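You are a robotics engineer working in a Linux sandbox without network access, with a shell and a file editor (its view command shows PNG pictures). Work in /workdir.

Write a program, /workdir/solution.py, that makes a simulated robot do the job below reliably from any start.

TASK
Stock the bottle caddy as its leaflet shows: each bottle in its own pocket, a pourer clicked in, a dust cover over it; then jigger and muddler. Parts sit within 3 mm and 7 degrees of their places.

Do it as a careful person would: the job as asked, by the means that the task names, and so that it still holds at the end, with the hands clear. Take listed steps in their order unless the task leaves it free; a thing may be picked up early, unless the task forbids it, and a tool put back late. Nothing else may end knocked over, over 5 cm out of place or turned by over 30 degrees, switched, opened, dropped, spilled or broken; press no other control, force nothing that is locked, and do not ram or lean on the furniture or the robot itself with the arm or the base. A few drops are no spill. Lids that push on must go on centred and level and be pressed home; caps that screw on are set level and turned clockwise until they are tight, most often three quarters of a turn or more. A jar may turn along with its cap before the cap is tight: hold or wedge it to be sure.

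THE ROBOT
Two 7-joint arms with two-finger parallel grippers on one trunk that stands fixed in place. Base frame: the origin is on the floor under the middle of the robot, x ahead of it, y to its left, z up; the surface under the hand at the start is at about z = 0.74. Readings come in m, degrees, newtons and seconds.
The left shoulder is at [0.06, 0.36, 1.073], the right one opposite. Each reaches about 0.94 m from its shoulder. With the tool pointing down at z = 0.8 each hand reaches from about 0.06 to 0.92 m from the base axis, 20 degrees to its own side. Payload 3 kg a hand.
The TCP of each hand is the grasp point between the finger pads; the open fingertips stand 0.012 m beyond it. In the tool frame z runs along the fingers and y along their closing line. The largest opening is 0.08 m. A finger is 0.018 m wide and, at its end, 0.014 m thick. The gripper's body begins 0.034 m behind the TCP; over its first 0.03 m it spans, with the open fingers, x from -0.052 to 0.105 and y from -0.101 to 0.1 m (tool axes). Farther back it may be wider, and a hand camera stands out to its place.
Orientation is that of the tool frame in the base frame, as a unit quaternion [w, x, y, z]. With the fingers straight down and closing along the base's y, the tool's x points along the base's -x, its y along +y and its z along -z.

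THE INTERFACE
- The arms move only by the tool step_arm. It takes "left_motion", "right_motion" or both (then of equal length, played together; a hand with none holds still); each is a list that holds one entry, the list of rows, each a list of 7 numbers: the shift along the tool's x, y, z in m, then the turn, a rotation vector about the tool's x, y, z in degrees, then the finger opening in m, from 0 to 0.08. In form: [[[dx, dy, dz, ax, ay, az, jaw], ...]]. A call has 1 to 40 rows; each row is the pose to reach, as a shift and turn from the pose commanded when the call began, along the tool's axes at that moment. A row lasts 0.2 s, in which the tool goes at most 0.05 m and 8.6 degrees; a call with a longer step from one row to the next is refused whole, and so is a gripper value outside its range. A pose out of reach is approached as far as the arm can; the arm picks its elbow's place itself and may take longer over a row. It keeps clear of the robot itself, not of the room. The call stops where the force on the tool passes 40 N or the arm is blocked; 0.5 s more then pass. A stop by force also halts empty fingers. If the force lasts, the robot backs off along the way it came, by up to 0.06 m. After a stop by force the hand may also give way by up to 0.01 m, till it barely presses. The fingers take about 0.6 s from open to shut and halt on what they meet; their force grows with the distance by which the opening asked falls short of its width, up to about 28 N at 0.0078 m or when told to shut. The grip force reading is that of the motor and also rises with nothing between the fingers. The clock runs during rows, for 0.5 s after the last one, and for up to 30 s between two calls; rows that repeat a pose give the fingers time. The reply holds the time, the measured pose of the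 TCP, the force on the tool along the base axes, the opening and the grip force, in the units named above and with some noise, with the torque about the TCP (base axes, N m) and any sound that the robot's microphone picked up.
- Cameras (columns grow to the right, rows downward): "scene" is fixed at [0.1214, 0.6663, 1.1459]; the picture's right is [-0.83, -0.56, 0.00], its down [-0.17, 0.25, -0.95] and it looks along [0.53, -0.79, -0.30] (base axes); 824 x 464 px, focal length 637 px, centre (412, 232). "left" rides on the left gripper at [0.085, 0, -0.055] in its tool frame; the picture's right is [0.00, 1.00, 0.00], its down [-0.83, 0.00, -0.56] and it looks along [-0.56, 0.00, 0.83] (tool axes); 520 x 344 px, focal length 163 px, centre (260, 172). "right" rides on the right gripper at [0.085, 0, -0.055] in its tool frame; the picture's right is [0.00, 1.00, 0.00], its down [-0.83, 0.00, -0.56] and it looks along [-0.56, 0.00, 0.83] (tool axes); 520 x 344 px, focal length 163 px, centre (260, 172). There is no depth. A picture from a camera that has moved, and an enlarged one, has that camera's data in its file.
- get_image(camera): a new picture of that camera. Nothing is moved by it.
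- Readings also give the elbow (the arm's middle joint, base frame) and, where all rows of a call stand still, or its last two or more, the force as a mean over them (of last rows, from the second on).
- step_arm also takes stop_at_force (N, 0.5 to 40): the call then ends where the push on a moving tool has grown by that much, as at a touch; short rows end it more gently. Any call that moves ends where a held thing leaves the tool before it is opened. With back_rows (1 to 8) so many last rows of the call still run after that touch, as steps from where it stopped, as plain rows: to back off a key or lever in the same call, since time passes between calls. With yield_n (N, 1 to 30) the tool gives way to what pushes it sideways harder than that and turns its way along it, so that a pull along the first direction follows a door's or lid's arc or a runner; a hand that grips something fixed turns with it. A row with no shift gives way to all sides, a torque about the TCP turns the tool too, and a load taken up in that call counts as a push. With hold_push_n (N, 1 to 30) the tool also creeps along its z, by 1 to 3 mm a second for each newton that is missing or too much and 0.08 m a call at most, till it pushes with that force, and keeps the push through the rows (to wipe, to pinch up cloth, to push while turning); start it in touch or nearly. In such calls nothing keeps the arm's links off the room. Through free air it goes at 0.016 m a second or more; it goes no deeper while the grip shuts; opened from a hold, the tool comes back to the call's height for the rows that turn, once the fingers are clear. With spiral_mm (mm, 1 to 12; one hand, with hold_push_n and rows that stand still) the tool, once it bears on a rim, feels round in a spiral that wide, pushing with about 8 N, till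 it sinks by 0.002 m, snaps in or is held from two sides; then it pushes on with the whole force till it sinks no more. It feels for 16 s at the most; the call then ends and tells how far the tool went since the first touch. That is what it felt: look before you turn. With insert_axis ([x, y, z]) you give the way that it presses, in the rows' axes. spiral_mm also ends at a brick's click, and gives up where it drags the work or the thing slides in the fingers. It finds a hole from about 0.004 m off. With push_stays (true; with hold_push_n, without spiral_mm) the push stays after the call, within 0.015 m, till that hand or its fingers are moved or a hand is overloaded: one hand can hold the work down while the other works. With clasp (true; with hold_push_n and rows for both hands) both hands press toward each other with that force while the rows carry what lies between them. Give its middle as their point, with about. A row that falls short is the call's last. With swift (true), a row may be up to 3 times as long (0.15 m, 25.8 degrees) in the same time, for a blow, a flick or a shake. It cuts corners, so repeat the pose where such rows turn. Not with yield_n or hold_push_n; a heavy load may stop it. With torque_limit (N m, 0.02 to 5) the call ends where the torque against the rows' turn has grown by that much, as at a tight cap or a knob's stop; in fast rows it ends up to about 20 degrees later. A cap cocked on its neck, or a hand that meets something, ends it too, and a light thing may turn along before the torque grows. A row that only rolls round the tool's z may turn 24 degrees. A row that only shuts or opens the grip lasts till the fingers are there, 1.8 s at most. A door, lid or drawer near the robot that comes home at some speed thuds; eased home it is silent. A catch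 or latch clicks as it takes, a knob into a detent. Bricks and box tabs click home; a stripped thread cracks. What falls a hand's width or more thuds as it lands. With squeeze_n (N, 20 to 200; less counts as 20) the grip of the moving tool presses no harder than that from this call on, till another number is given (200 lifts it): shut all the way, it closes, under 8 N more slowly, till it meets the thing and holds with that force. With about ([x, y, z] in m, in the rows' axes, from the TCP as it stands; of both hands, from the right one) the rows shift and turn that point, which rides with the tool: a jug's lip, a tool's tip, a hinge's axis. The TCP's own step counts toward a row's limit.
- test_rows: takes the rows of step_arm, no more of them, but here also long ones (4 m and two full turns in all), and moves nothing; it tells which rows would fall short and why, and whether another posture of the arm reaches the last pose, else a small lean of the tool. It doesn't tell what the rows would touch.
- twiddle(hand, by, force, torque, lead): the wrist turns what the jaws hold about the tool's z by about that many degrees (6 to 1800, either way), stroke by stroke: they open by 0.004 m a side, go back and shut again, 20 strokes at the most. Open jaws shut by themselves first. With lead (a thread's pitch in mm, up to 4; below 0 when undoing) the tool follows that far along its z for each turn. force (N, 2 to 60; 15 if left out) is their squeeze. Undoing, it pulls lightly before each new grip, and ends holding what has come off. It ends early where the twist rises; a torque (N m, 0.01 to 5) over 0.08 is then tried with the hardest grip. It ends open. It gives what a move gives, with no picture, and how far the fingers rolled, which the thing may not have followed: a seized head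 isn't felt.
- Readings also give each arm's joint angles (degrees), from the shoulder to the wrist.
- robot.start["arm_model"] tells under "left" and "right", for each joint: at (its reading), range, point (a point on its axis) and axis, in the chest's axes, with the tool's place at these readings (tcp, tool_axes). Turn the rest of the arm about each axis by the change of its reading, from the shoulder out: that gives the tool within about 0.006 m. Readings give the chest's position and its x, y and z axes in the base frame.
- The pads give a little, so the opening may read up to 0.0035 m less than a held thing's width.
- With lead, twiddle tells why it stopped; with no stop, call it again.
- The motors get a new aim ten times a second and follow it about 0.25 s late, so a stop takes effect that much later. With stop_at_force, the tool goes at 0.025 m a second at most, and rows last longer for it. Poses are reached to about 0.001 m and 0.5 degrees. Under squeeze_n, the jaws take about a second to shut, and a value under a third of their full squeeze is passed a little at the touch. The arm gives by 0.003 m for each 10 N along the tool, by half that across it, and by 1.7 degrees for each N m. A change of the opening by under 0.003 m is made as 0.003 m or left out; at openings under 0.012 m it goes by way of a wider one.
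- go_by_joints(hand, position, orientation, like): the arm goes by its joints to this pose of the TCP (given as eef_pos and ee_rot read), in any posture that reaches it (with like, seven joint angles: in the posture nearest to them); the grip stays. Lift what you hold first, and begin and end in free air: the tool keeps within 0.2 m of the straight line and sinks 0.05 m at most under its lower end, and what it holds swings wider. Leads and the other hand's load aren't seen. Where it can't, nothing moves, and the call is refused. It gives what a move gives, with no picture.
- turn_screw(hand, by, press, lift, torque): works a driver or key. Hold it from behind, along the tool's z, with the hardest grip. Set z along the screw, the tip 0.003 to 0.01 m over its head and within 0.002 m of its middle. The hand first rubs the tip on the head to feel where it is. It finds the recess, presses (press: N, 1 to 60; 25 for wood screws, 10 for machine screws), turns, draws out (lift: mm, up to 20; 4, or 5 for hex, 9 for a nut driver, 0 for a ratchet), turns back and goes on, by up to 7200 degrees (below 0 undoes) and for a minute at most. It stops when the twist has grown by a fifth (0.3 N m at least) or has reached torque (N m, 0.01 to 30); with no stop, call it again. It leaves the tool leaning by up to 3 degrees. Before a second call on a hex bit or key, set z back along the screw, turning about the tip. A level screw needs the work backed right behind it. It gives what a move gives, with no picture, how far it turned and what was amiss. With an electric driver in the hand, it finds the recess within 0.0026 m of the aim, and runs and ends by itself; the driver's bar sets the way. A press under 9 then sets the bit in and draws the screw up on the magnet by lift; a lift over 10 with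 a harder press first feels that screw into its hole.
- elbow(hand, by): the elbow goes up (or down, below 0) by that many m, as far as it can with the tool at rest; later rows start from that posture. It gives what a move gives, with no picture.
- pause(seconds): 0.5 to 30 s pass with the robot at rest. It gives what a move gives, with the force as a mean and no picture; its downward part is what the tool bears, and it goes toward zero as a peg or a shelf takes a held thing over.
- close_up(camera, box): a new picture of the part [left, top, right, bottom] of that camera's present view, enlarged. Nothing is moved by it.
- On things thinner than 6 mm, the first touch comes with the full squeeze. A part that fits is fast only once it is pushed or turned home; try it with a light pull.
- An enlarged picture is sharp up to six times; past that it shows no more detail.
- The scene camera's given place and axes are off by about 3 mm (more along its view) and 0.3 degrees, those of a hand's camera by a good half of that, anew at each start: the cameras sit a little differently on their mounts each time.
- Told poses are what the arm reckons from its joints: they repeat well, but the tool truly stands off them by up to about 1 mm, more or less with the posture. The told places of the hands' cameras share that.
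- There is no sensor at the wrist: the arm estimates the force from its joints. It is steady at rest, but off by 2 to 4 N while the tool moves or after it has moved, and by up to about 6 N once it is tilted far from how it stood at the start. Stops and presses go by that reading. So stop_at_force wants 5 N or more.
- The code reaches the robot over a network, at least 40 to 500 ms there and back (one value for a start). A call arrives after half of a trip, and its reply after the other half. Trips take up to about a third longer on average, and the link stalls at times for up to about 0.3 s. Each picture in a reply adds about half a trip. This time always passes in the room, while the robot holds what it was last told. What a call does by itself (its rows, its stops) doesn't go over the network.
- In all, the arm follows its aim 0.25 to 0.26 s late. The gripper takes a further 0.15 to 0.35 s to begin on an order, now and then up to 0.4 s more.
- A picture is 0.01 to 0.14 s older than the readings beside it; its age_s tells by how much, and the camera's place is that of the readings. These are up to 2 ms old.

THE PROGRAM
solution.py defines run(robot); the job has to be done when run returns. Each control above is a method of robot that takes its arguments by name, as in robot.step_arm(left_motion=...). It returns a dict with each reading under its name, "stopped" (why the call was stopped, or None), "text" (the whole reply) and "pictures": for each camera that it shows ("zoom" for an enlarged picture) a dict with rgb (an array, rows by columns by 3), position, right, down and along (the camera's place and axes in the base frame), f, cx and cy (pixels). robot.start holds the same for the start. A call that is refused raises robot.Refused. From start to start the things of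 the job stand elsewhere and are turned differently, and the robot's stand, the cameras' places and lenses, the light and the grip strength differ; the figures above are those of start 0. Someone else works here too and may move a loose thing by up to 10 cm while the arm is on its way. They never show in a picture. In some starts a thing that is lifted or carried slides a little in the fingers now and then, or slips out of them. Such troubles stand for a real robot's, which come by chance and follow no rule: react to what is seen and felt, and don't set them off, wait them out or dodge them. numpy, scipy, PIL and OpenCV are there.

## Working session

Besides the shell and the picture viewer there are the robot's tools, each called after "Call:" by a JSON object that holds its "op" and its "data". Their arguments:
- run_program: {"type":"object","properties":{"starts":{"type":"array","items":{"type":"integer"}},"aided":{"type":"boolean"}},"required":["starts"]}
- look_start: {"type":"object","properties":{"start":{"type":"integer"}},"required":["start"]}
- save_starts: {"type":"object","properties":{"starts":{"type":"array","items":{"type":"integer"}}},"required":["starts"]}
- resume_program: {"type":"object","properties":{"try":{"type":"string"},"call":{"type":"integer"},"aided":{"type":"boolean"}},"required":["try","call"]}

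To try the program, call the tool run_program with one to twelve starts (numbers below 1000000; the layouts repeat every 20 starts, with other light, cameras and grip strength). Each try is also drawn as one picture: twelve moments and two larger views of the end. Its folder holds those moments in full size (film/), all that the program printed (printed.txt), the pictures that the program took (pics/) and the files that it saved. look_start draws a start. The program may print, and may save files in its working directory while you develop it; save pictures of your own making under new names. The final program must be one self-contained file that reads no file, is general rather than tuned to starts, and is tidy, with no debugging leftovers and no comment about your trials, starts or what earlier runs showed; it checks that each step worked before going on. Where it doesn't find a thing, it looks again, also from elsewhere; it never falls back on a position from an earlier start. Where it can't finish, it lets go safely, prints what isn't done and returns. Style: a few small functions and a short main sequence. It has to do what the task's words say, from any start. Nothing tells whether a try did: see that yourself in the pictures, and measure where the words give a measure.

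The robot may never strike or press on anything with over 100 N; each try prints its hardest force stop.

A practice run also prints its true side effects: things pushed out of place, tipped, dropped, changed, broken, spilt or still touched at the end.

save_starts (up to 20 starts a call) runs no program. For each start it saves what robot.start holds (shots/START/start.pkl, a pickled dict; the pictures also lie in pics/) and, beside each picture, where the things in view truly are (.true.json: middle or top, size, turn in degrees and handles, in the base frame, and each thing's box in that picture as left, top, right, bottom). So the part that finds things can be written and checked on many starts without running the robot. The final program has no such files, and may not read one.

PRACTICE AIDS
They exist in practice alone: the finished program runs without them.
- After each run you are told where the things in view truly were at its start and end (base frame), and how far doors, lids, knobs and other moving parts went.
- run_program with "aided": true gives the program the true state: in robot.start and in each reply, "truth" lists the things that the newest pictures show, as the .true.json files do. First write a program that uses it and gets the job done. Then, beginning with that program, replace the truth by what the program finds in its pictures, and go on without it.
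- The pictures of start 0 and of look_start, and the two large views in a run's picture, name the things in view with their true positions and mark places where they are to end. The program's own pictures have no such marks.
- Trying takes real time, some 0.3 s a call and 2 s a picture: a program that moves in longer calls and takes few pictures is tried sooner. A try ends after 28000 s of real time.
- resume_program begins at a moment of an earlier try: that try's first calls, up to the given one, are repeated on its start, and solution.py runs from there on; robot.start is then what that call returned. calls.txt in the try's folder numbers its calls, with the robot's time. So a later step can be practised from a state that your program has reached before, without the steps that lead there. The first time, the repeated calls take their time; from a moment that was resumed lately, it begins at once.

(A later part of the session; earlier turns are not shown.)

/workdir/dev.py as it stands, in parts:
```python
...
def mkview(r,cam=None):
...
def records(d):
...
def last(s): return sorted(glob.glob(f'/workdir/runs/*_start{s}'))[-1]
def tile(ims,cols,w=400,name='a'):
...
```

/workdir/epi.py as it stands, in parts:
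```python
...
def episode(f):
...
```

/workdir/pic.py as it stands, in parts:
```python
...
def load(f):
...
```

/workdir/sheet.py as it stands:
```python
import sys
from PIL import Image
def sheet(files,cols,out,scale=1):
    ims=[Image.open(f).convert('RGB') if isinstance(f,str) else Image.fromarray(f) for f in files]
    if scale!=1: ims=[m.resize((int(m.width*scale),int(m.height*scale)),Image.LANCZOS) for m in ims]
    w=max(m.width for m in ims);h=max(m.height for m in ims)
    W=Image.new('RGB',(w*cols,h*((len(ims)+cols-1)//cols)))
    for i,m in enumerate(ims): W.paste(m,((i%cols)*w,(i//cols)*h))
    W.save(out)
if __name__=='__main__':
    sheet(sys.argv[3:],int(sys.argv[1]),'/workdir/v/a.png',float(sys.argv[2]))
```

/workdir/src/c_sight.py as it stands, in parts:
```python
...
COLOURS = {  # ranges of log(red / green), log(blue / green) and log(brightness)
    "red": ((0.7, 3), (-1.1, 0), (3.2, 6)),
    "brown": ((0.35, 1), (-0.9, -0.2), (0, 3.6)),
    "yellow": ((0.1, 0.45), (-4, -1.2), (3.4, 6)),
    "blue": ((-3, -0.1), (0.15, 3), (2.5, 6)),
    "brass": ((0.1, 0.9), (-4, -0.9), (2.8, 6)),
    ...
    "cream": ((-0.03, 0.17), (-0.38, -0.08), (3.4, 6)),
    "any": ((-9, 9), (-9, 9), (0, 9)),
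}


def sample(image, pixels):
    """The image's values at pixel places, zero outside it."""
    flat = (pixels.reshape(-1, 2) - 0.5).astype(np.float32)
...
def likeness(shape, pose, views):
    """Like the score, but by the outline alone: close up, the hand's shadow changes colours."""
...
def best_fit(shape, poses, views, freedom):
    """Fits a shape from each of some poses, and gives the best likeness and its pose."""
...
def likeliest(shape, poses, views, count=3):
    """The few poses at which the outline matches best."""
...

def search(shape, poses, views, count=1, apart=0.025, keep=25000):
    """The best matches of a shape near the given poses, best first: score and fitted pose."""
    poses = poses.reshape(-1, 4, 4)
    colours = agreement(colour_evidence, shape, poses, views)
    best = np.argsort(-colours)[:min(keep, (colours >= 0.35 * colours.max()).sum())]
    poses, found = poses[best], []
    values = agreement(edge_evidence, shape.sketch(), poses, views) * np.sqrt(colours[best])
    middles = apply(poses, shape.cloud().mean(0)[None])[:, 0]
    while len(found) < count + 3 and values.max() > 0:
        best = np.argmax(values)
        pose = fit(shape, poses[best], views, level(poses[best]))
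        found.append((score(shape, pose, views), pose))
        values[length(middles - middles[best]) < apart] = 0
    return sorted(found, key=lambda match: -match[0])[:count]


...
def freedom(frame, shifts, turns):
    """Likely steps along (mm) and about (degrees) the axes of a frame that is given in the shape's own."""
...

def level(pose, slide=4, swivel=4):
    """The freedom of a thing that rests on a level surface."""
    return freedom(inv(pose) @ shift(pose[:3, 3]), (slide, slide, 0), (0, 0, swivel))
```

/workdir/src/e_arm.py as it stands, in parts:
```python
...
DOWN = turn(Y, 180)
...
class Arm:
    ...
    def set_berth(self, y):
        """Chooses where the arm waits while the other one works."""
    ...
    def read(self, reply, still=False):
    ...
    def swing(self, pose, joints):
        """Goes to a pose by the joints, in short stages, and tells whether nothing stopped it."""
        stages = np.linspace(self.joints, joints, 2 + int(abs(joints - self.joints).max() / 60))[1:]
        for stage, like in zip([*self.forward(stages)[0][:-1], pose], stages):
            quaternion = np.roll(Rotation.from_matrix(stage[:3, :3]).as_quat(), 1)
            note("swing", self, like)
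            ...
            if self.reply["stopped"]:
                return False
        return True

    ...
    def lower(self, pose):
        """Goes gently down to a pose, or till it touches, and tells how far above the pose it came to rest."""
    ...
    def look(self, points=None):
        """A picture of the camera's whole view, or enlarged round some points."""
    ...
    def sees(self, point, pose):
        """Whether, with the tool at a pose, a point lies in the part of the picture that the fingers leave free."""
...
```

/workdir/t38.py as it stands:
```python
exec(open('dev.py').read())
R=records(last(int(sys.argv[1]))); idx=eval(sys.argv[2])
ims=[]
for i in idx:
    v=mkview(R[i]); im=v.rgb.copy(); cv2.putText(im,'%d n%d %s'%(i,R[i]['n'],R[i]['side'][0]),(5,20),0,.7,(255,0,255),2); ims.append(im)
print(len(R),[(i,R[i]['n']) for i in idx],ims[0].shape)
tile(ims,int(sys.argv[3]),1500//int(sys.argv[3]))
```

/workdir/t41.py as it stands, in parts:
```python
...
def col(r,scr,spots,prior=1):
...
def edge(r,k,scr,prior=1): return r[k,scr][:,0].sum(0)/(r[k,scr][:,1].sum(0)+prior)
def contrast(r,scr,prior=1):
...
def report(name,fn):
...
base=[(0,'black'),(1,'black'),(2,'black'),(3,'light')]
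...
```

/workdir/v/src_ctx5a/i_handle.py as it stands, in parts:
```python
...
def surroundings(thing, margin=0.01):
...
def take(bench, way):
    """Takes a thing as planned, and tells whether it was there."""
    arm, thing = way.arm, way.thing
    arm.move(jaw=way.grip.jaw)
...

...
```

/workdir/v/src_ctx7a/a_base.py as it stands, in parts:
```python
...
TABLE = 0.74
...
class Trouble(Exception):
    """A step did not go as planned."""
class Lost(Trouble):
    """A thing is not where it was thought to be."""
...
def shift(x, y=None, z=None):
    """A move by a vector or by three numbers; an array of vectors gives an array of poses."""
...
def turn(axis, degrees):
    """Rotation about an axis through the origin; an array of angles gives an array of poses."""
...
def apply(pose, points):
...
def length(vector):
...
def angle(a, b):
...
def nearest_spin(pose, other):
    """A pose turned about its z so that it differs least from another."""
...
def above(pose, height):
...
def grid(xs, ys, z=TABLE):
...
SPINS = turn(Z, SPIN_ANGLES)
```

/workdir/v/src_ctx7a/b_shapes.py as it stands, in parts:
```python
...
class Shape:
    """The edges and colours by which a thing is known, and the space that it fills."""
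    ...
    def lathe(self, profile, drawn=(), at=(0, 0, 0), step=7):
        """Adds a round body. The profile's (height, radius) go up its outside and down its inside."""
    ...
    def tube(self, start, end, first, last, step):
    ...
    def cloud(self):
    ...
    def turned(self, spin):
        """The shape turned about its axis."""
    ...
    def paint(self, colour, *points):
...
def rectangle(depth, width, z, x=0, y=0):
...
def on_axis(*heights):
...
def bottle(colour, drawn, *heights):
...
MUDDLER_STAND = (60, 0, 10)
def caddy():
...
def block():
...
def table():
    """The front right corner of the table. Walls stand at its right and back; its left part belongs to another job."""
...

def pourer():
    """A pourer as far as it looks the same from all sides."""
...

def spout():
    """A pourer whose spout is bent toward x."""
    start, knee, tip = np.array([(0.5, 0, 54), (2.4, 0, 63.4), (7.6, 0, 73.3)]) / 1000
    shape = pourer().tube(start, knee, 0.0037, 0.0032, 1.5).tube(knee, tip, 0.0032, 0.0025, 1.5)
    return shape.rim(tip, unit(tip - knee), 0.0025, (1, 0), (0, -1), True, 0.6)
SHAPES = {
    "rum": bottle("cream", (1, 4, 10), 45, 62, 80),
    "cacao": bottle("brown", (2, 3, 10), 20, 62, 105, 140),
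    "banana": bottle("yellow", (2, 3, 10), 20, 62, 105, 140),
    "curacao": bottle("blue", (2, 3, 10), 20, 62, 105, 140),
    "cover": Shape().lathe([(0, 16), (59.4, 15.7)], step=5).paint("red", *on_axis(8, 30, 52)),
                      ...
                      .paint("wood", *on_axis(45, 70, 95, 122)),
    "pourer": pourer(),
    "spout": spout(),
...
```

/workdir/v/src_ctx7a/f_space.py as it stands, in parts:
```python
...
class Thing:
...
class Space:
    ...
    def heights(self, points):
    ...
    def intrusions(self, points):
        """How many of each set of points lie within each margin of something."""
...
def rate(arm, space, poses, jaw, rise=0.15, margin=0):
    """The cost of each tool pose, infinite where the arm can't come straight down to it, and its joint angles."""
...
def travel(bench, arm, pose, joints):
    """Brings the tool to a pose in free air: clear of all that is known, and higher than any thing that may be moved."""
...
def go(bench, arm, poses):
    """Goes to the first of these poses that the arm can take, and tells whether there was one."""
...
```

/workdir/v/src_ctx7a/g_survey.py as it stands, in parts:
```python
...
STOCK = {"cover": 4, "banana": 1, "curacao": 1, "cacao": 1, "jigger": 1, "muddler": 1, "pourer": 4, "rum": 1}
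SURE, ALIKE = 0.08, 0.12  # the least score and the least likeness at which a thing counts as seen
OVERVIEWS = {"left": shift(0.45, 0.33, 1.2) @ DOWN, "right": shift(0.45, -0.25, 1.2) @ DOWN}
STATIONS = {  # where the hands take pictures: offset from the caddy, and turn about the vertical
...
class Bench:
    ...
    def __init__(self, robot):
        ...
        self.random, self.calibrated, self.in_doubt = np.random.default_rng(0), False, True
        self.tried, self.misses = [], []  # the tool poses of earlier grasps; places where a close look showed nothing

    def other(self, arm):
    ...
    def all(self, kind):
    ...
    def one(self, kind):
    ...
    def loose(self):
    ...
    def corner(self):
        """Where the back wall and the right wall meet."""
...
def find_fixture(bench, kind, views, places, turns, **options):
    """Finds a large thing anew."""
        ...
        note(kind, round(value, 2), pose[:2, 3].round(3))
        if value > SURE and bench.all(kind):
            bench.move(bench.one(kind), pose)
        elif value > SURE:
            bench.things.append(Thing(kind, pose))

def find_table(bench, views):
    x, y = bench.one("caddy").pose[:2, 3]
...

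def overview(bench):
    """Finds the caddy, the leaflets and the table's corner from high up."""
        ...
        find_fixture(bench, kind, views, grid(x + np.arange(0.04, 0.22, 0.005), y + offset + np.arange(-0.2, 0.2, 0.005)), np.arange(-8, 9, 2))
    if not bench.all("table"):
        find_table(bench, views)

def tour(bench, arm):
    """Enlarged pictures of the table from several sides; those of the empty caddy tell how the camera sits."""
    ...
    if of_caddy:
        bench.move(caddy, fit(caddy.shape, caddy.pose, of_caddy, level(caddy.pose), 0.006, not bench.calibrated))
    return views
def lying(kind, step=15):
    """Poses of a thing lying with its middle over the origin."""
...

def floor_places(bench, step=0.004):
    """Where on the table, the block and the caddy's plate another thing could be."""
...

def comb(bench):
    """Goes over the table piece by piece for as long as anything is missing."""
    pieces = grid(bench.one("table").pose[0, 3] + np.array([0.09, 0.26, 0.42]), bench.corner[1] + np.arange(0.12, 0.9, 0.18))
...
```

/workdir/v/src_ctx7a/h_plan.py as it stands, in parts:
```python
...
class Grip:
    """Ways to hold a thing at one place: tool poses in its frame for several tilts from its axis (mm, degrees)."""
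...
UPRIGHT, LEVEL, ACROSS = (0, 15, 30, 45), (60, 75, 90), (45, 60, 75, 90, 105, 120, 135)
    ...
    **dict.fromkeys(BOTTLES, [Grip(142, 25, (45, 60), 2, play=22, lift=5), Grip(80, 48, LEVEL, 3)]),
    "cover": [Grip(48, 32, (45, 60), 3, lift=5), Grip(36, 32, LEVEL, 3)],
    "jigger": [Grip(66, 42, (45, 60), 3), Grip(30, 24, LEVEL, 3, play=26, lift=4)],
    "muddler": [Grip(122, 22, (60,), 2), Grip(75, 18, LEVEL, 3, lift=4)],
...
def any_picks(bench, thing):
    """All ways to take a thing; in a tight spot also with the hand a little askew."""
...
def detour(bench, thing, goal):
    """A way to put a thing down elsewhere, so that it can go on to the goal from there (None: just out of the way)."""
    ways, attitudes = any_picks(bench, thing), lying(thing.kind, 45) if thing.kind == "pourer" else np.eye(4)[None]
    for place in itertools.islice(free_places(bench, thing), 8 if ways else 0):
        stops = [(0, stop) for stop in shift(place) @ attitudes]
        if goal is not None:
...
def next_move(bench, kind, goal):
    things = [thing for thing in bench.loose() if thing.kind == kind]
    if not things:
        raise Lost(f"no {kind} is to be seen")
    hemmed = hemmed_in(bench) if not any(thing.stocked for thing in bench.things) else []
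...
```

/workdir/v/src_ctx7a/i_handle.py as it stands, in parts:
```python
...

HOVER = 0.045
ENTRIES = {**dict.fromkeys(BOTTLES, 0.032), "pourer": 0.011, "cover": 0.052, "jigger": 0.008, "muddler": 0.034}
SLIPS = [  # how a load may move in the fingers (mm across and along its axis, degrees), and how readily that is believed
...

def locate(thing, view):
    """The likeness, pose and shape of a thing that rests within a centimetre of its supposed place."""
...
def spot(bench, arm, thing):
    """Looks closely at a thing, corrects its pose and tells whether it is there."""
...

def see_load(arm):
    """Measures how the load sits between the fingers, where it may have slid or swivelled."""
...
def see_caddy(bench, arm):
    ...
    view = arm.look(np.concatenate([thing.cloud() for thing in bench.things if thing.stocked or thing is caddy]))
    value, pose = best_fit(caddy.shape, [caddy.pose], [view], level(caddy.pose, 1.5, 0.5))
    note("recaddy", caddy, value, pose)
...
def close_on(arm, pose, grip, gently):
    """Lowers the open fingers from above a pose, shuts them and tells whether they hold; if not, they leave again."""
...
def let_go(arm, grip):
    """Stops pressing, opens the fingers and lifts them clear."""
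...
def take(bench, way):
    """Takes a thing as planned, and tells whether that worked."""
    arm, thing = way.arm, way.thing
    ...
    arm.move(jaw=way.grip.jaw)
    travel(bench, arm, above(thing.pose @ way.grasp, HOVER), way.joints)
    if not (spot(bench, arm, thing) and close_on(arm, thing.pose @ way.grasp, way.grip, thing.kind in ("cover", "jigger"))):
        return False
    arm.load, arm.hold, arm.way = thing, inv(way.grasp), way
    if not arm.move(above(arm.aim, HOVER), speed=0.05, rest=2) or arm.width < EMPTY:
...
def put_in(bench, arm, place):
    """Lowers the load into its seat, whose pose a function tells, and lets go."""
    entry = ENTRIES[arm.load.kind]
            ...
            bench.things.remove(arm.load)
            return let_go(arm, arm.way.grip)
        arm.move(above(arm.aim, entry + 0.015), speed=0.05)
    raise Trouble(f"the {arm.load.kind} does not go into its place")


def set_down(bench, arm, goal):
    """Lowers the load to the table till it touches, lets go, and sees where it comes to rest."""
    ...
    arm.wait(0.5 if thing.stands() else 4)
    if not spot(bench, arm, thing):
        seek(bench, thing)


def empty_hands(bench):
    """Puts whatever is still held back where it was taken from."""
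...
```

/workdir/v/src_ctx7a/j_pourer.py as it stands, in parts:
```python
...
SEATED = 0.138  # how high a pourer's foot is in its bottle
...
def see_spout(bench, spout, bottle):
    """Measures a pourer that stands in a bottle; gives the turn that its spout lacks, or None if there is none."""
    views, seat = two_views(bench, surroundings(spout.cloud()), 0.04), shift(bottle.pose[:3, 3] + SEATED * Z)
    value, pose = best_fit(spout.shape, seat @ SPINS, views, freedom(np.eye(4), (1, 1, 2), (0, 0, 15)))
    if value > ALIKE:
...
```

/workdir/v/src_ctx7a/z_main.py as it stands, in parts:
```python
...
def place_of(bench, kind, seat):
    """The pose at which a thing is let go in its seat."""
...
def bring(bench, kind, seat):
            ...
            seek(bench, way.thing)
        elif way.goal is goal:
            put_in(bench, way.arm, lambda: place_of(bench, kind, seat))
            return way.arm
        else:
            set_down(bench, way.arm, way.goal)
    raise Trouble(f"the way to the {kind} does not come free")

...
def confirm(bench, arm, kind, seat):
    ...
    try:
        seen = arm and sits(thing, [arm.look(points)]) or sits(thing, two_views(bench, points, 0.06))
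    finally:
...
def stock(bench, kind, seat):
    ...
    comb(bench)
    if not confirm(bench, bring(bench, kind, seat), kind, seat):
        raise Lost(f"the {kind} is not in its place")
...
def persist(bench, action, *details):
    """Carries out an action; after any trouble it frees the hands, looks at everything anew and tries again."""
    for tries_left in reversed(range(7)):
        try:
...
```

```bash
cd /workdir && export OMP_NUM_THREADS=1 OPENBLAS_NUM_THREADS=1 && cat > t42.py <<'E'
__name__='x'; exec(open('t41.py').read())
ring_=[(6,'light'),(7,'light'),(8,'light')]
COLOURS['bare']=((-.3,.5),(-1.3,.3),(3.5,6))
for k in('smooth7','smoothd'):
  for pr in(1,3):
    report(f'{k} p{pr} sqrt col',lambda r:edge(r,k,0,pr)*np.sqrt(col(r,0,base)))
    report(f'{k} p{pr} col',lambda r:edge(r,k,0,pr)*col(r,0,base))
    report(f'{k} p{pr} contrast',lambda r:edge(r,k,0,pr)*contrast(r,0))
    report(f'{k} p{pr} col+ring',lambda r:edge(r,k,0,pr)*col(r,0,base+ring_))
    report(f'{k} p{pr} sqrt col+ring',lambda r:edge(r,k,0,pr)*np.sqrt(col(r,0,base+ring_)))
    report(f'{k} p{pr} sqrt col*ring',lambda r:edge(r,k,0,pr)*np.sqrt(col(r,0,base[:3])*col(r,0,ring_)))
fn=lambda r:edge(r,'smoothd',0)*np.sqrt(col(r,0,base))
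rows=[(fn(r)[i],r['name'],i,i<r['n'],r['P'][i,:3,3].round(3),round(r['smoothd',0][:,1,i].sum(),1),(r['smoothd',0][:,1,i]>0).sum(),round(contrast(r,0)[i],2)) for r in D for i in range(len(r['P']))]
rows.sort(key=lambda x:-x[0])
for x in [x for x in rows if not x[3]][:8]+[x for x in rows if x[3]][-6:]: print('%.3f'%x[0],*x[1:])
E
python3 t42.py
```

```text
smooth7 p1 sqrt col          true [0.077 0.094 0.099 0.104 0.126 0.17 ] false [0.111 0.087 0.08  0.077 0.064] beaten 0
smooth7 p1 col               true [0.059 0.071 0.077 0.091 0.103 0.15 ] false [0.075 0.074 0.067 0.059 0.053] beaten 0
smooth7 p1 contrast          true [0.065 0.076 0.09  0.094 0.106 0.147] false [0.076 0.071 0.062 0.053 0.044] beaten 0
smooth7 p1 col+ring          true [0.065 0.084 0.09  0.095 0.112 0.16 ] false [0.109 0.083 0.072 0.065 0.056] beaten 0
smooth7 p1 sqrt col+ring     true [0.08  0.102 0.102 0.115 0.128 0.178] false [0.135 0.108 0.087 0.079 0.07 ] beaten 1
smooth7 p1 sqrt col*ring     true [0.062 0.076 0.078 0.095 0.112 0.159] false [0.075 0.067 0.066 0.046 0.042] beaten 0
smooth7 p3 sqrt col          true [0.071 0.091 0.091 0.101 0.12  0.153] false [0.104 0.084 0.078 0.07  0.06 ] beaten 0
smooth7 p3 col               true [0.055 0.069 0.07  0.088 0.1   0.138] false [0.069 0.068 0.065 0.057 0.05 ] beaten 0
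smooth7 p3 contrast          true [0.06  0.069 0.082 0.09  0.101 0.137] false [0.075 0.069 0.059 0.05  0.04 ] beaten 0
smooth7 p3 col+ring          true [0.06  0.081 0.084 0.089 0.106 0.146] false [0.102 0.08  0.07  0.062 0.052] beaten 0
smooth7 p3 sqrt col+ring     true [0.074 0.096 0.099 0.104 0.122 0.16 ] false [0.126 0.105 0.082 0.075 0.065] beaten 0
smooth7 p3 sqrt col*ring     true [0.057 0.07  0.074 0.087 0.107 0.148] false [0.073 0.066 0.06  0.043 0.038] beaten 0
smoothd p1 sqrt col          true [0.071 0.1   0.105 0.113 0.134 0.185] false [0.115 0.087 0.084 0.075 0.062] beaten 0
smoothd p1 col               true [0.055 0.076 0.078 0.094 0.113 0.158] false [0.083 0.076 0.069 0.059 0.051] beaten 1
smoothd p1 contrast          true [0.06  0.076 0.097 0.101 0.117 0.162] false [0.074 0.071 0.068 0.053 0.044] beaten 0
smoothd p1 col+ring          true [0.06  0.089 0.093 0.101 0.117 0.175] false [0.113 0.083 0.08  0.066 0.057] beaten 0
smoothd p1 sqrt col+ring     true [0.074 0.106 0.109 0.12  0.131 0.189] false [0.14  0.105 0.1   0.084 0.074] beaten 1
smoothd p1 sqrt col*ring     true [0.057 0.078 0.082 0.107 0.118 0.171] false [0.078 0.074 0.062 0.045 0.039] beaten 0
smoothd p3 sqrt col          true [0.066 0.096 0.098 0.105 0.126 0.172] false [0.107 0.081 0.079 0.072 0.058] beaten 0
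smoothd p3 col               true [0.051 0.071 0.074 0.093 0.108 0.148] false [0.075 0.071 0.067 0.057 0.048] beaten 1
smoothd p3 contrast          true [0.056 0.07  0.094 0.097 0.108 0.148] false [0.071 0.07  0.061 0.051 0.043] beaten 0
smoothd p3 col+ring          true [0.056 0.087 0.087 0.097 0.115 0.163] false [0.105 0.078 0.076 0.065 0.053] beaten 0
smoothd p3 sqrt col+ring     true [0.069 0.104 0.106 0.11  0.126 0.178] false [0.131 0.101 0.091 0.077 0.065] beaten 1
smoothd p3 sqrt col*ring     true [0.053 0.072 0.079 0.1   0.113 0.159] false [0.076 0.067 0.061 0.042 0.036] beaten 0
0.115 139_0 4 False [0.656 0.437 0.762] 26.6 7 0.0
0.087 172_1 3 False [ 0.657 -0.291  0.762] 18.0 3 0.75
0.084 120_0 9 False [ 0.703 -0.373  0.769] 63.0 14 0.0
0.082 125_1 5 False [ 0.559 -0.007  0.768] 60.8 10 0.76
0.077 127_1 3 False [ 1.037 -0.497  0.753] 4.4 1 0.0
0.075 161_1 5 False [ 0.859 -0.135  0.768] 48.1 7 0.63
0.074 123_0 5 False [ 0.774 -0.138  0.769] 137.7 22 0.77
0.068 161_0 5 False [ 1.081 -0.508  0.753] 11.0 3 0.12
0.123 123_0 1 True [ 0.452 -0.242  0.752] 85.3 13 0.89
0.113 161_0 2 True [ 0.905 -0.427  0.756] 22.4 5 0.75
0.106 170_0 3 True [ 0.618 -0.274  0.751] 133.2 22 0.89
0.105 127_0 1 True [ 0.836 -0.39   0.755] 20.8 3 0.54
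0.100 170_0 1 True [ 0.561 -0.386  0.751] 71.1 14 0.76
0.071 123_1 0 True [0.573 0.176 0.762] 28.4 5 0.66
```

```bash
cd /workdir && export OMP_NUM_THREADS=1 OPENBLAS_NUM_THREADS=1
python3 - <<'E'
exec(open('/workdir/dev.py').read())
R=records(last(171)); idx=[i for i,r in enumerate(R) if r['tag']=='plan' and r['n']>1200]
print([(i,R[i]['n']) for i in idx])
tile([mkview(R[i]).rgb for i in idx[:8]],4,380)
E
```

```text
[]Traceback (most recent call last):
  File "<stdin>", line 4, in <module>
  File "<string>", line 80, in tile
IndexError: list index out of range
```

View /workdir/v/a.png

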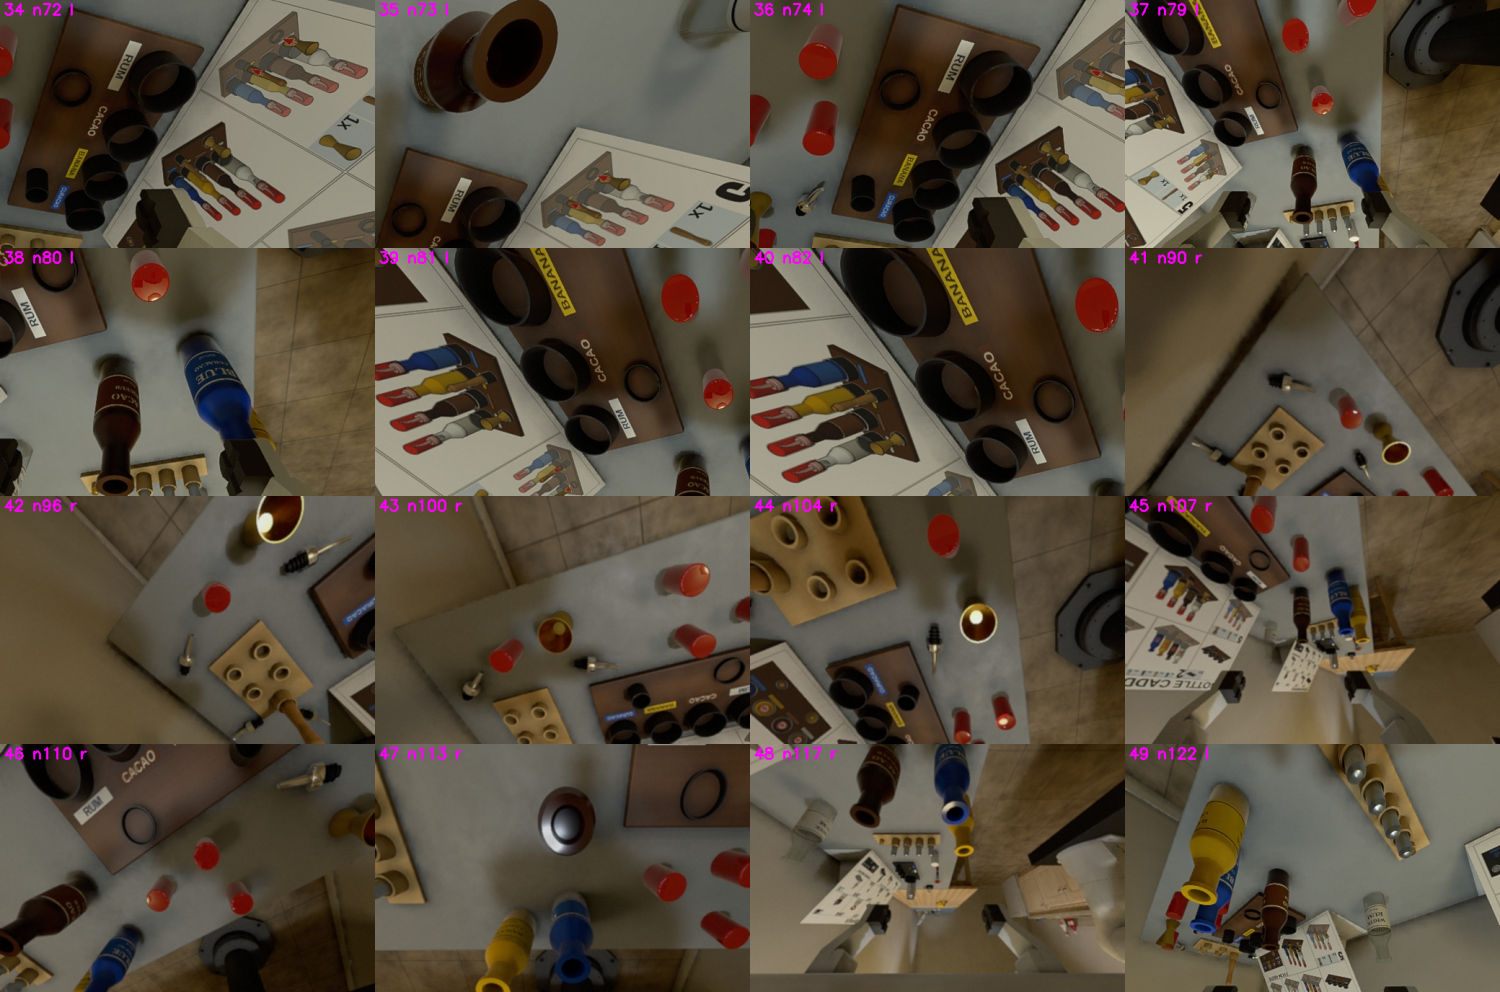

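```bash
cd /workdir && export OMP_NUM_THREADS=1 OPENBLAS_NUM_THREADS=1 && python3 - <<'E'
exec(open('/workdir/dev.py').read())
R=records(last(171)); print(len(R),R[-1]['n'])
idx=[i for i,r in enumerate(R) if r['n']>1200 and r['tag'] not in('trouble','other leaflet','table')]
print([(i,R[i]['n'],R[i]['tag'][:4]) for i in idx][:40])
E
ls -la runs/028_start171/views.pkl; ls runs/028_start171/pics | wc -l; ls runs/028_start171/pics | tail -3; grep '^#1[2-9][0-9][0-9]' runs/028_start171/log.txt | cut -c1-70
```

```text
578 1914
[(355, 1206, 'lowe'), (356, 1210, 'lowe'), (357, 1218, 'lowe'), (381, 1276, 'lowe'), (382, 1286, 'clos'), (383, 1287, 'load'), (384, 1293, 'lowe'), (385, 1300, 'lowe'), (386, 1311, 'lowe'), (387, 1312, 'load'), (388, 1319, 'lowe'), (389, 1320, 'load'), (390, 1327, 'lowe'), (391, 1328, 'load'), (392, 1343, 'lowe'), (393, 1350, 'spot'), (394, 1354, 'spot'), (416, 1396, 'lowe'), (417, 1406, 'lowe'), (418, 1407, 'load'), (419, 1414, 'lowe'), (420, 1415, 'load'), (421, 1422, 'lowe'), (422, 1423, 'load'), (423, 1438, 'lowe'), (424, 1445, 'spot'), (425, 1449, 'spot'), (445, 1489, 'lowe'), (446, 1500, 'clos'), (447, 1501, 'load'), (448, 1508, 'lowe'), (449, 1509, 'load'), (450, 1516, 'lowe'), (451, 1517, 'load'), (452, 1533, 'lowe'), (453, 1540, 'spot'), (454, 1544, 'spot'), (477, 1587, 'lowe'), (478, 1596, 'clos'), (479, 1597, 'load')]
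-rw-r--r-- 1 agent agent 142188300 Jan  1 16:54 runs/028_start171/views.pkl
1162
979_zoom.png
996_zoom.json
996_zoom.png
#1210 t2086 STOCK cover [ 0.352 -0.133] left cost1.2 w32 tilt0
#1267 t2159 STOCK cover [0.41  0.132] right cost1.2 w32 tilt0
#1293 t2216 STOCK cover [0.323 0.073] right cost1.5 w32 tilt0
#1388 t2351 STOCK cover [0.321 0.073] right cost1.7 w32 tilt15
#1481 t2485 STOCK cover [0.321 0.075] right cost1.7 w32 tilt15
#1579 t2623 STOCK cover [0.32  0.075] right cost2.2 w32 tilt30
#1671 t2752 STOCK cover [0.32  0.077] right cost1.4 w32 tilt0
#1769 t2892 STOCK cover [0.32  0.077] right cost1.7 w32 tilt15
#1865 t3026 STOCK cover [0.319 0.077] left cost2.5 w32 tilt15
```

```bash
cd /workdir && export OMP_NUM_THREADS=1 OPENBLAS_NUM_THREADS=1 && python3 t38.py 171 "[357,381,385,392,416,445,477,386]" 4
```

```text
578 [(357, 1218), (381, 1276), (385, 1300), (392, 1343), (416, 1396), (445, 1489), (477, 1587), (386, 1311)] (344, 520, 3)
```

View /workdir/v/a.png

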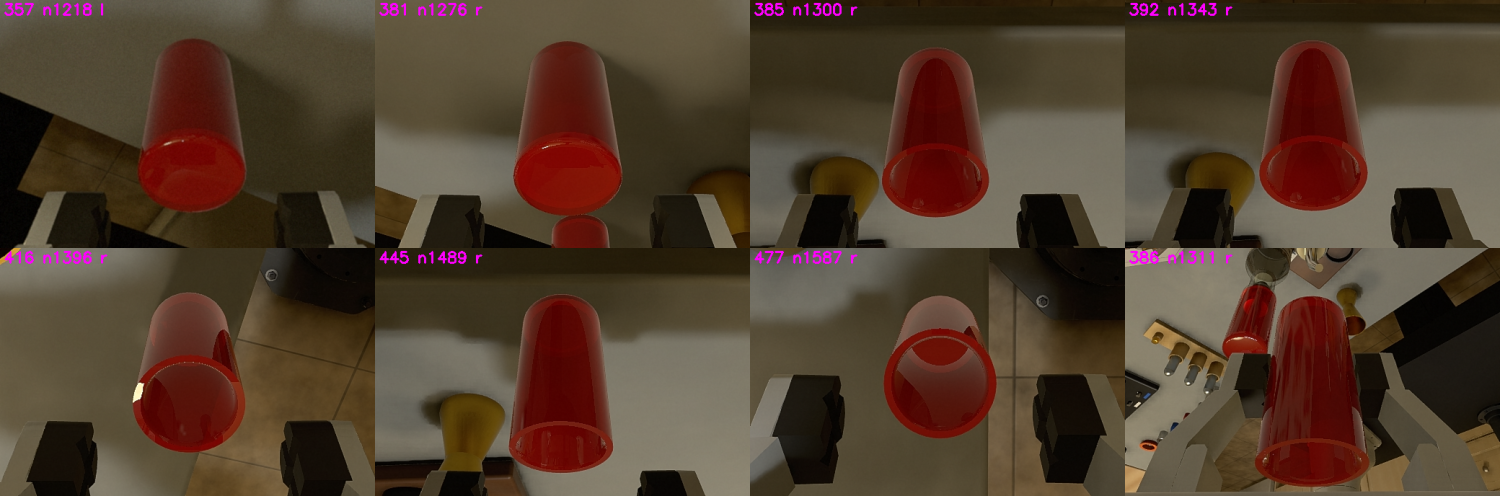

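```bash
cd /workdir && cp v/src_ctx7a/c_sight.py v/src_ctx7a/e_arm.py src/ && python3 - <<'E'
def edit(p,*pairs):
    s=open(p).read()
    for a,b in pairs:
        assert s.count(a)==1,(p,a[:60],s.count(a))
        s=s.replace(a,b)
    open(p,'w').write(s)
def between(p,a,b):
    s=open(p).read(); i=s.index(a); return s[i:s.index(b,i) if b else None]

p='src/b_shapes.py'
edit(p,(between(p,'def pourer():','def spout():'),'''def pourer(cork):
    """A pourer as far as it looks the same from all sides, given its cork's profile."""
    profile = [(1, 5.7), *cork, (22, 8.2), (22, 12), (27, 12.5), (32, 12.3), (35.3, 10.4), (35.3, 4.4)]
    shape = Shape().lathe(profile, (len(cork) + 2, len(cork) + 5), step=3).tube(0.0353 * Z, 0.054 * Z, 0.0044, 0.0037, 3)
    shape.solids += Shape().tube(0.054 * Z, 0.074 * Z, 0.004, 0.01, 3).solids
    return shape.paint("black", *on_axis(4, 10, 16)).paint("light", *on_axis(28))


'''),
('''    """A pourer whose spout is bent toward x."""
''','''    """A pourer as it looks close up: with fins on its cork, and a spout that is bent toward x."""
    fins = [corner for height in (6.3, 11.3, 16.3) for corner in ((height - 1.3, 5.7), (height, 8.8), (height + 0.7, 5.7))]
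'''),
('shape = pourer().tube(start','shape = pourer([*fins, (19.5, 8.2)]).tube(start'),
('"pourer": pourer(),','"pourer": pourer([(6, 8.2)]),'))

p='src/c_sight.py'
edit(p,('count=1, apart=0.025, keep=25000','count=1, keep=25000'),('middles[best]) < apart]','middles[best]) < 0.03]'),
('views, level(poses[best]))','views, resting(shape, poses[best]))'),
(between(p,'def level(',None),'''def resting(shape, pose):
    """The freedom of a thing on a level surface. One that lies may also dip at either end."""
    if abs(pose[2, 2]) > 0.7:
        return freedom(np.eye(4), (4, 4, 0), (0, 0, 4))
    frame = shift(apply(pose, shape.cloud()).mean(0)) @ turn(Z, np.degrees(np.arctan2(pose[1, 2], pose[0, 2])))
    return freedom(inv(pose) @ frame, (4, 4, 0.7), (0, 8, 4))


def locate(thing, views):
    """Tells whether close pictures show a thing within a centimetre of its supposed place, and corrects its pose."""
    shape, steps, pivot = SHAPES[thing.kind], np.arange(-0.01, 0.011, 0.002), shift(thing.cloud().mean(0))
    turns = turn(Z, [0] if thing.stands() else np.arange(-16, 17, 4))
    poses = shift(grid(steps, steps, 0).reshape(-1, 1, 3)) @ pivot @ turns @ inv(pivot) @ thing.pose
    value, pose = best_fit(shape, likeliest(shape, poses, views), views, resting(shape, thing.pose))
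    if thing.kind == "pourer":
        starts = (pose @ DIPS[:, None] @ SPINS[::3]).reshape(-1, 4, 4)
        value, rolled = best_fit(SHAPES["spout"], starts, views, freedom(shift(0.03 * Z), (1, 1, 2), (4, 4, 15)))
        pose = nearest_spin(rolled, pose)
        shape = SHAPES["spout"].turned(inv(pose) @ rolled)
    note("spot", thing, value, pose)
    if value > ALIKE:
        thing.pose, thing.shape = pose, shape
    return value > ALIKE

'''),
('''    "any": ((-9, 9), (-9, 9), (0, 9)),
}
''','''    "any": ((-9, 9), (-9, 9), (0, 9)),
}
HINT, FAIR, SURE = 0.05, 0.08, 0.15  # the scores from which a thing may be there, a large one is there, any one is there
ALIKE = 0.12  # the least likeness at which a close picture shows a thing
DIPS = shift(0.03 * Z) @ turn(Y, [0, 15, -15]) @ shift(-0.03 * Z)  # a lying pourer rocks on its collar
'''))

p='src/g_survey.py'
edit(p,('SURE, ALIKE = 0.08, 0.12  # the least score and the least likeness at which a thing counts as seen\n',''),
('''        self.tried, self.misses = [], []  # the tool poses of earlier grasps; places where a close look showed nothing
''','''        self.tried = []  # the tool poses of earlier grasps
'''),
('if value > SURE and bench.all(kind):','if value > FAIR and bench.all(kind):'),('elif value > SURE:','elif value > FAIR:'),
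(between(p,'def find_table','def overview'),'''def find_table(bench, views, corner, depth, width):
    """Finds the table's corner within some distances of a guess."""
    places = grid(np.arange(-depth, depth, 0.004), np.arange(-width, width, 0.004)) + (*corner[:2], 0)
    find_fixture(bench, "table", views, places, [0])
    bench.arms[0].set_berth(max(bench.corner[1] + 0.17, -0.5))


'''),
('''    if not bench.all("table"):
        find_table(bench, views)''','''    if not bench.calibrated:
        find_table(bench, views, (x - 0.23, y - 0.425), 0.13, 0.175)'''),
('of_caddy, level(caddy.pose), 0.006','of_caddy, resting(caddy.shape, caddy.pose), 0.006'),
(between(p,'def floor_places',None),'''def end_over_end(kind):
    return shift(SHAPES[kind].cloud()[:, 2].max() * Z) @ turn(X, 180)


def attitudes(kind, fallen):
    """The poses in which a thing may rest over the origin, at first or after a fall. A cover looks alike both ways up."""
    if kind == "pourer":
        return (lying(kind)[:, None] @ DIPS[:2]).reshape(-1, 4, 4)
    return np.array([np.eye(4)] + [*lying(kind)] * fallen + [end_over_end(kind)] * (fallen and kind == "jigger"))


def floor_places(bench, step=0.004):
    """Where on the table, the block and the caddy's plate another thing could be."""
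    (front, right), y = bench.one("table").pose[:2, 3], bench.one("caddy").pose[1, 3]
    places = grid(front + np.arange(0.003, 0.53, step), np.arange(right + 0.008, y + 0.48, step)).reshape(-1, 3)
    places[:, 2] = bench.space().heights(places)[:, 0]
    return places[places[:, 2] < TABLE + 0.017]


def missing(bench, kind):
    clicked = [thing for thing in bench.all("spout") if thing.stocked and kind == "pourer"]
    return STOCK[kind] - len(bench.all(kind) + clicked)


def find_stock(bench, kind, views, worth_a_look):
    """Looks for the things of a kind that are not yet known, and gives those of which it is not sure."""
    stands = [apply(block.pose, [np.divide(MUDDLER_STAND, 1000)]) for block in bench.all("block") if kind == "muddler"]
    places = np.concatenate([floor_places(bench), *stands])
    poses = shift(places[worth_a_look(places), None]) @ attitudes(kind, bench.calibrated)
    matches = search(SHAPES[kind], poses, views, missing(bench, kind)) if poses.size else []
    note(kind, [(round(v, 2), p[:3, 3].round(3)) for v, p in matches])
    found = {Thing(kind, pose): value for value, pose in matches if value > HINT}
    bench.things += found
    return [thing for thing, value in found.items() if value < SURE]


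def inspect(bench, thing):
    """Tells whether a thing is there, by a look from above all that may stand near it."""
    with contextlib.suppress(Trouble):
        return locate(thing, two_views(bench, [surroundings(thing.cloud(), 0.015)], TABLE + 0.22))


def take_stock(bench, views, middle, reach):
    """Finds the missing things within some reach of a place; doubtful ones are inspected."""
    refuted = []

    def worth_a_look(places):
        return np.all([length((places - middle)[:, :2]) < reach, *(length((places - place)[:, :2]) > 0.025 for place in refuted)], 0)

    for _ in range(3):
        for thing in [thing for kind in STOCK if missing(bench, kind) for thing in find_stock(bench, kind, views, worth_a_look)]:
            if not inspect(bench, thing):
                bench.things.remove(thing)
                refuted.append(thing.cloud().mean(0))
        if not refuted:
            break


def survey(bench):
    """Looks at the whole table, and finds all loose things anew."""
    overview(bench)
    views = [view for arm in bench.arms for view in tour(bench, arm)]
    if not bench.calibrated:
        find_table(bench, views, bench.one("table").pose[:, 3], 0.02, 0.06)
    bench.things = [thing for thing in bench.things if thing not in bench.loose() + bench.all("block")]
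    places = floor_places(bench)
    find_fixture(bench, "block", views, places[places[:, 2] < TABLE + 0.001], np.arange(-24, 25, 4), keep=1500)
    take_stock(bench, views, np.zeros(3), np.inf)
    bench.calibrated, bench.in_doubt = True, False


def two_views(bench, clouds, height):
    """Pictures of some clouds of points from two sides, with the tool at some height, by the arm that gets there best."""
    points = np.concatenate(clouds)
    top = np.r_[points.mean(0)[:2], points[:, 2].max()]
    stands = shift(np.r_[top[:2], height] + [(0, 0, 0), (-0.04, 0, 0.04), (-0.12, 0, 0.06)])
    poses = (stands[:, None, None] @ SPINS[:, None] @ turn(Y, [0, -30]) @ DOWN).reshape(-1, 4, 4)
    alike, far, pairs = 4 * (poses[:, :3, 1] @ poses[:, :3, 1].T) ** 2, 40 * length(poses[:, :3, 3] - stands[0, :3, 3]), []
    for arm in bench.arms:
        space, sights = bench.space(arm), np.linspace(top, (poses @ arm.lens.told)[:, :3, 3], 30, axis=1)[:, 1:]
        costs, joints = rate(arm, space, poses, arm.width, rise=0.03, margin=-1)
        costs += far + 4 * (space.intrusions(sights)[:, 1] > 0) + [0 if arm.sees(points.mean(0), pose) else 9 for pose in poses]
        firsts = costs + abs(joints - arm.joints).max(1) / 100
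        costs = firsts[:, None] + costs + alike + abs(joints[:, None] - joints).max(2) / 100
        pair = list(np.unravel_index(np.argmin(costs), costs.shape))
        pairs.append((costs.min(), arm, poses[pair], joints[pair]))
    cost, arm, poses, joints = min(pairs, key=lambda pair: pair[0])
    if not np.isfinite(cost):
        raise Trouble("no way to have a close look")
    views = []
    for pose, posture in zip(poses, joints):
        travel(bench, arm, pose, posture)
        views += [arm.look(cloud) for cloud in clouds]
    return views


def look_around(bench, middle):
    """Enlarged pictures of a piece of the table."""
    quarters = [np.array(rectangle(150, 150, 30, x, y)) / 1000 for x in (-65, 65) for y in (-65, 65)]
    return two_views(bench, np.add(quarters, (*middle[:2], TABLE)), TABLE + 0.27)


def seek(bench, thing):
    """Looks for a thing round the place that it has left."""
    middle, count = thing.cloud().mean(0), len(bench.things)
    views = look_around(bench, middle)
    bench.things.remove(thing)
    take_stock(bench, views, middle, 0.14)
    if len(bench.things) < count:
        raise Lost(f"the {thing.kind} is gone")


def comb(bench, kinds):
    """Goes over the table piece by piece for as long as a thing of these kinds is missing."""
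    pieces = grid(bench.one("table").pose[0, 3] + np.array([0.09, 0.26, 0.42]), bench.corner[1] + np.arange(0.12, 0.9, 0.18))
    for middle in pieces.reshape(-1, 3):
        if any(missing(bench, kind) for kind in kinds) and (length(floor_places(bench) - middle) < 0.1).mean() > 0.01:
            with contextlib.suppress(Trouble):
                take_stock(bench, look_around(bench, middle), middle, 0.14)
'''))

p='src/h_plan.py'
edit(p,('''"cover": [Grip(48, 32, (45, 60), 3, lift=5), Grip(36, 32, LEVEL, 3)],
    "jigger": [Grip(66, 42, (45, 60), 3), Grip(30, 24, LEVEL, 3, play=26, lift=4)],''',
'''"cover": [Grip(48, 32, (45, 60), 3, lift=5), Grip(36, 32, LEVEL, 3), Grip(14, 32, (120, 135), 3)],
    "jigger": [Grip(66, 42, (45, 60), 3), Grip(30, 24, LEVEL, 3, play=26, lift=4), Grip(8, 36, (120, 135), 3)],'''),
('''    ways, attitudes = any_picks(bench, thing), lying(thing.kind, 45) if thing.kind == "pourer" else np.eye(4)[None]
''','''    ways, to_lie = any_picks(bench, thing), thing.kind == "pourer" or thing.pose[2, 2] < -0.7
'''),
('for stop in shift(place) @ attitudes]','for stop in shift(place) @ (lying(thing.kind, 45) if to_lie else np.eye(4)[None])]'),
('''    things = [thing for thing in bench.loose() if thing.kind == kind]
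    if not things:
''','''    if kind not in [thing.kind for thing in bench.loose()]:
        comb(bench, [kind])
    things = [thing for thing in bench.loose() if thing.kind == kind]
    if not things:
'''))

p='src/i_handle.py'
edit(p,('HOVER = 0.045\n','HOVER, STEP = 0.045, 0.06\n'),
(between(p,'def locate','def see_load'),'''def spot(arm, thing, step):
    """Looks at a thing before and after a step up or down, corrects its pose and tells whether it is still there."""
    points = surroundings(thing.cloud(), 0.015)
    first = arm.look(points)
    arm.lower(above(arm.aim, step))
    last = arm.look(points)
    return locate(thing, [first, last]) and likeness(thing.shape, thing.pose, [last]) > ALIKE * 0.75


'''),
('level(caddy.pose, 1.5, 0.5))','freedom(np.eye(4), (1.5, 1.5, 0), (0, 0, 0.5)))'),
('''    """Takes a thing as planned, and tells whether that worked."""''','''    """Takes a thing as planned, and tells whether it was there."""'''),
('''    travel(bench, arm, above(thing.pose @ way.grasp, HOVER), way.joints)
    if not (spot(bench, arm, thing) and close_on(arm, thing.pose @ way.grasp, way.grip, thing.kind in ("cover", "jigger"))):
        return False
''','''    travel(bench, arm, above(thing.pose @ way.grasp, HOVER + STEP), way.joints)
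    if not spot(arm, thing, -STEP):
        return False
    if not close_on(arm, thing.pose @ way.grasp, way.grip, thing.kind in ("cover", "jigger")):
        raise Lost(f"the fingers did not get hold of the {thing.kind}")
'''),
('''    """Lowers the load into its seat, whose pose a function tells, and lets go."""''','''    """Lowers the load into its seat, whose pose a function tells, and lets go; tells whether it went in."""'''),
('''            return let_go(arm, arm.way.grip)
''','''            let_go(arm, arm.way.grip)
            return True
'''),
('''    raise Trouble(f"the {arm.load.kind} does not go into its place")
''','''    return False
'''),
('if not spot(bench, arm, thing):\n        seek','if not spot(arm, thing, STEP):\n        seek'),
('def empty_hands(bench):','''def take_as_reversed(bench, arm):
    """Puts the load back, now knowing that its ends are the other way round."""
    flip = end_over_end(arm.load.kind)
    arm.hold, arm.load.pose, arm.way = arm.hold @ flip, arm.load.pose @ flip, arm.way._replace(grasp=flip @ arm.way.grasp)
    set_down(bench, arm, arm.load.pose)


def empty_hands(bench):'''))

edit('src/j_pourer.py',('''    views, seat = two_views(bench, surroundings(spout.cloud()), 0.04), shift(bottle.pose[:3, 3] + SEATED * Z)
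''','''    seat = shift(bottle.pose[:3, 3] + SEATED * Z)
    views = two_views(bench, [surroundings(spout.cloud())], spout.cloud()[:, 2].max() + 0.04)
'''))
edit('src/z_main.py',('''        elif way.goal is goal:
            put_in(bench, way.arm, lambda: place_of(bench, kind, seat))
            return way.arm
        else:
            set_down(bench, way.arm, way.goal)
''','''        elif way.goal is not goal:
            set_down(bench, way.arm, way.goal)
        elif put_in(bench, way.arm, lambda: place_of(bench, kind, seat)):
            return way.arm
        elif kind == "cover":  # its closed end has met the spout
            take_as_reversed(bench, way.arm)
        else:
            raise Trouble(f"the {kind} does not go into its place")
'''),('two_views(bench, points, 0.06))','two_views(bench, [points], points[:, 2].max() + 0.06))'),
('''    comb(bench)
    if not confirm''','''    if not confirm'''),('''    comb(bench)
    return [''','''    comb(bench, STOCK)
    return ['''),('reversed(range(7))','reversed(range(10))'))
E
grep -n 'level(' src/*.py; cat > t43.py <<'E'
"""afresh stock search on episodes"""
import sys; ARG=sys.argv[1:]; __name__='x'; exec(open('epi.py').read())
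for f in sorted(glob.glob('v/epi/*.pkl'))[int(ARG[0])::2]:
    s,b,V,T=episode(f)
    if not b.all('caddy'): continue
    c=b.one('caddy').pose[:3,3]; true=[]
    for t in b.things:
        if t.kind=='spout' or t.kind in STOCK and t.pose[2,3]>.753 and abs(t.pose[:2,3]-c[:2])[0]<.07 and abs(t.pose[1,3]-c[1])<.14 and t.kind!='pourer': t.stocked=True
    true=b.loose(); b.things=[t for t in b.things if t not in true]; b.calibrated=not f.endswith('_0.pkl'); out=[]; t0=time.time()
    def note(kind,m):
        for v,p in m:
            out.append((kind,v))
    for k in STOCK:
        n=sum(t.kind==k for t in true)
        if not n: continue
        STOCK[k],old=STOCK[k]-missing(b,k)+n,STOCK[k]
        out.clear(); n0=len(b.things); find_stock(b,k,V,lambda p:p[:,0]>0); STOCK[k]=old
        row=[]
        for (kk,v),t in zip(out,b.things[n0:]):
            mid=lambda t:apply(t.pose,[(0,0,.037 if k=='pourer' else t.shape.cloud()[:,2].max()/2)])[0]
            o=min((o for o in true if o.kind==k),key=lambda o:length(mid(o)-mid(t))); e=length(mid(o)-mid(t))*1000; da=angle(t.pose[:3,2],Z)-angle(o.pose[:3,2],Z)
            if k=='pourer' or v<.17 or e>4: row.append('%.2f'%v+('!e%.0f'%e if e>4 else '')+('t%.0f'%da if abs(da)>7 else ''))
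        if row or len(b.things)-n0<n: print(f[6:-4] if k=='pourer' else '',k[:4],*row,'MISS'*(len(b.things)-n0<n),end='; ')
    print('%.0fs'%(time.time()-t0),flush=True)
E
export OMP_NUM_THREADS=1 OPENBLAS_NUM_THREADS=1; (timeout 575 python3 t43.py 0 > o1.txt 2>&1 & timeout 575 python3 t43.py 1 > o2.txt 2>&1; wait); cat o1.txt o2.txt
```

```text
120_0 pour 0.23 0.20 0.17 0.13 ; 38s
123_0 pour 0.17 0.17!e5 0.13!e11t9 0.12t-8 ; 41s
 cove 0.26!e8 ;  cura 0.20!e4 ;  caca 0.16 ; 125_0 pour 0.19!e6t9 0.19!e4 0.13!e4 0.11 ; 39s
127_0 pour 0.23 0.16 0.15 0.10!e4 ; 40s
 cove 0.34!e5 ;  mudd 0.09!e21 ; 128_0 pour 0.24 0.14 0.13 0.11 ; 41s
161_0 pour 0.23 0.22 0.20 0.12!e5 ; 40s
161_2 pour 0.23 0.19!e4t9 ; 26s
 cove 0.26!e4 ;  mudd 0.10!e112 ; 170_0 pour 0.20 0.11!e6 0.11!e4 0.09!e51t12 ; 41s
171_0 pour 0.21 0.21 0.19 0.16 ; 42s
 cove 0.07!e36t90 ;  mudd 0.19!e150t83 ; 171_2 pour 0.22 0.20 0.12 ; 29s
172_0 pour 0.20 0.19 0.16t8 0.16 ; 38s
172_2 pour 0.12 ; 29s
173_0 pour 0.23 0.20 0.19 0.19 ; 39s
173_2 pour 0.20 0.19 ; 27s
120_1 pour 0.23 0.18 ; 28s
 mudd 0.14!e230t83 ; 123_1 pour 0.23 0.13 ; 27s
 cove 0.34!e4 0.32!e6 0.27!e6 ;  mudd 0.20!e151t83 ; 125_1 pour 0.13!e5 ; 27s
127_1 pour 0.22 0.17 0.13 ; 27s
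139_0 pour 0.20 0.18 0.15 0.13 ;  rum 0.15!e5 ; 41s
 mudd 0.17!e151t87 ; 161_1 pour 0.23 0.22 0.19 0.18!e4t10 ;  rum 0.10!e324t81 ; 47s
164_0 pour 0.18 0.16 0.14 0.14 ; 41s
 cove 0.46!e4 0.44!e4 ;  mudd 0.16!e263t100 ; 170_1 pour 0.15 ; 29s
 cove 0.07!e32t90 ;  mudd 0.19!e150t84 ; 171_1 pour 0.22 0.20 0.16 ; 29s
 cove 0.06!e20t95 ;  mudd 0.18!e150t82 ; 171_3 pour 0.24 0.20 ; 30s
172_1 pour 0.15 ; 29s
172_3 pour 0.13 ; 29s
173_1 pour 0.21 0.19 0.19 ; 30s
 mudd 0.18!e150t95 ; 173_3 pour 0.19 ; 28s
```

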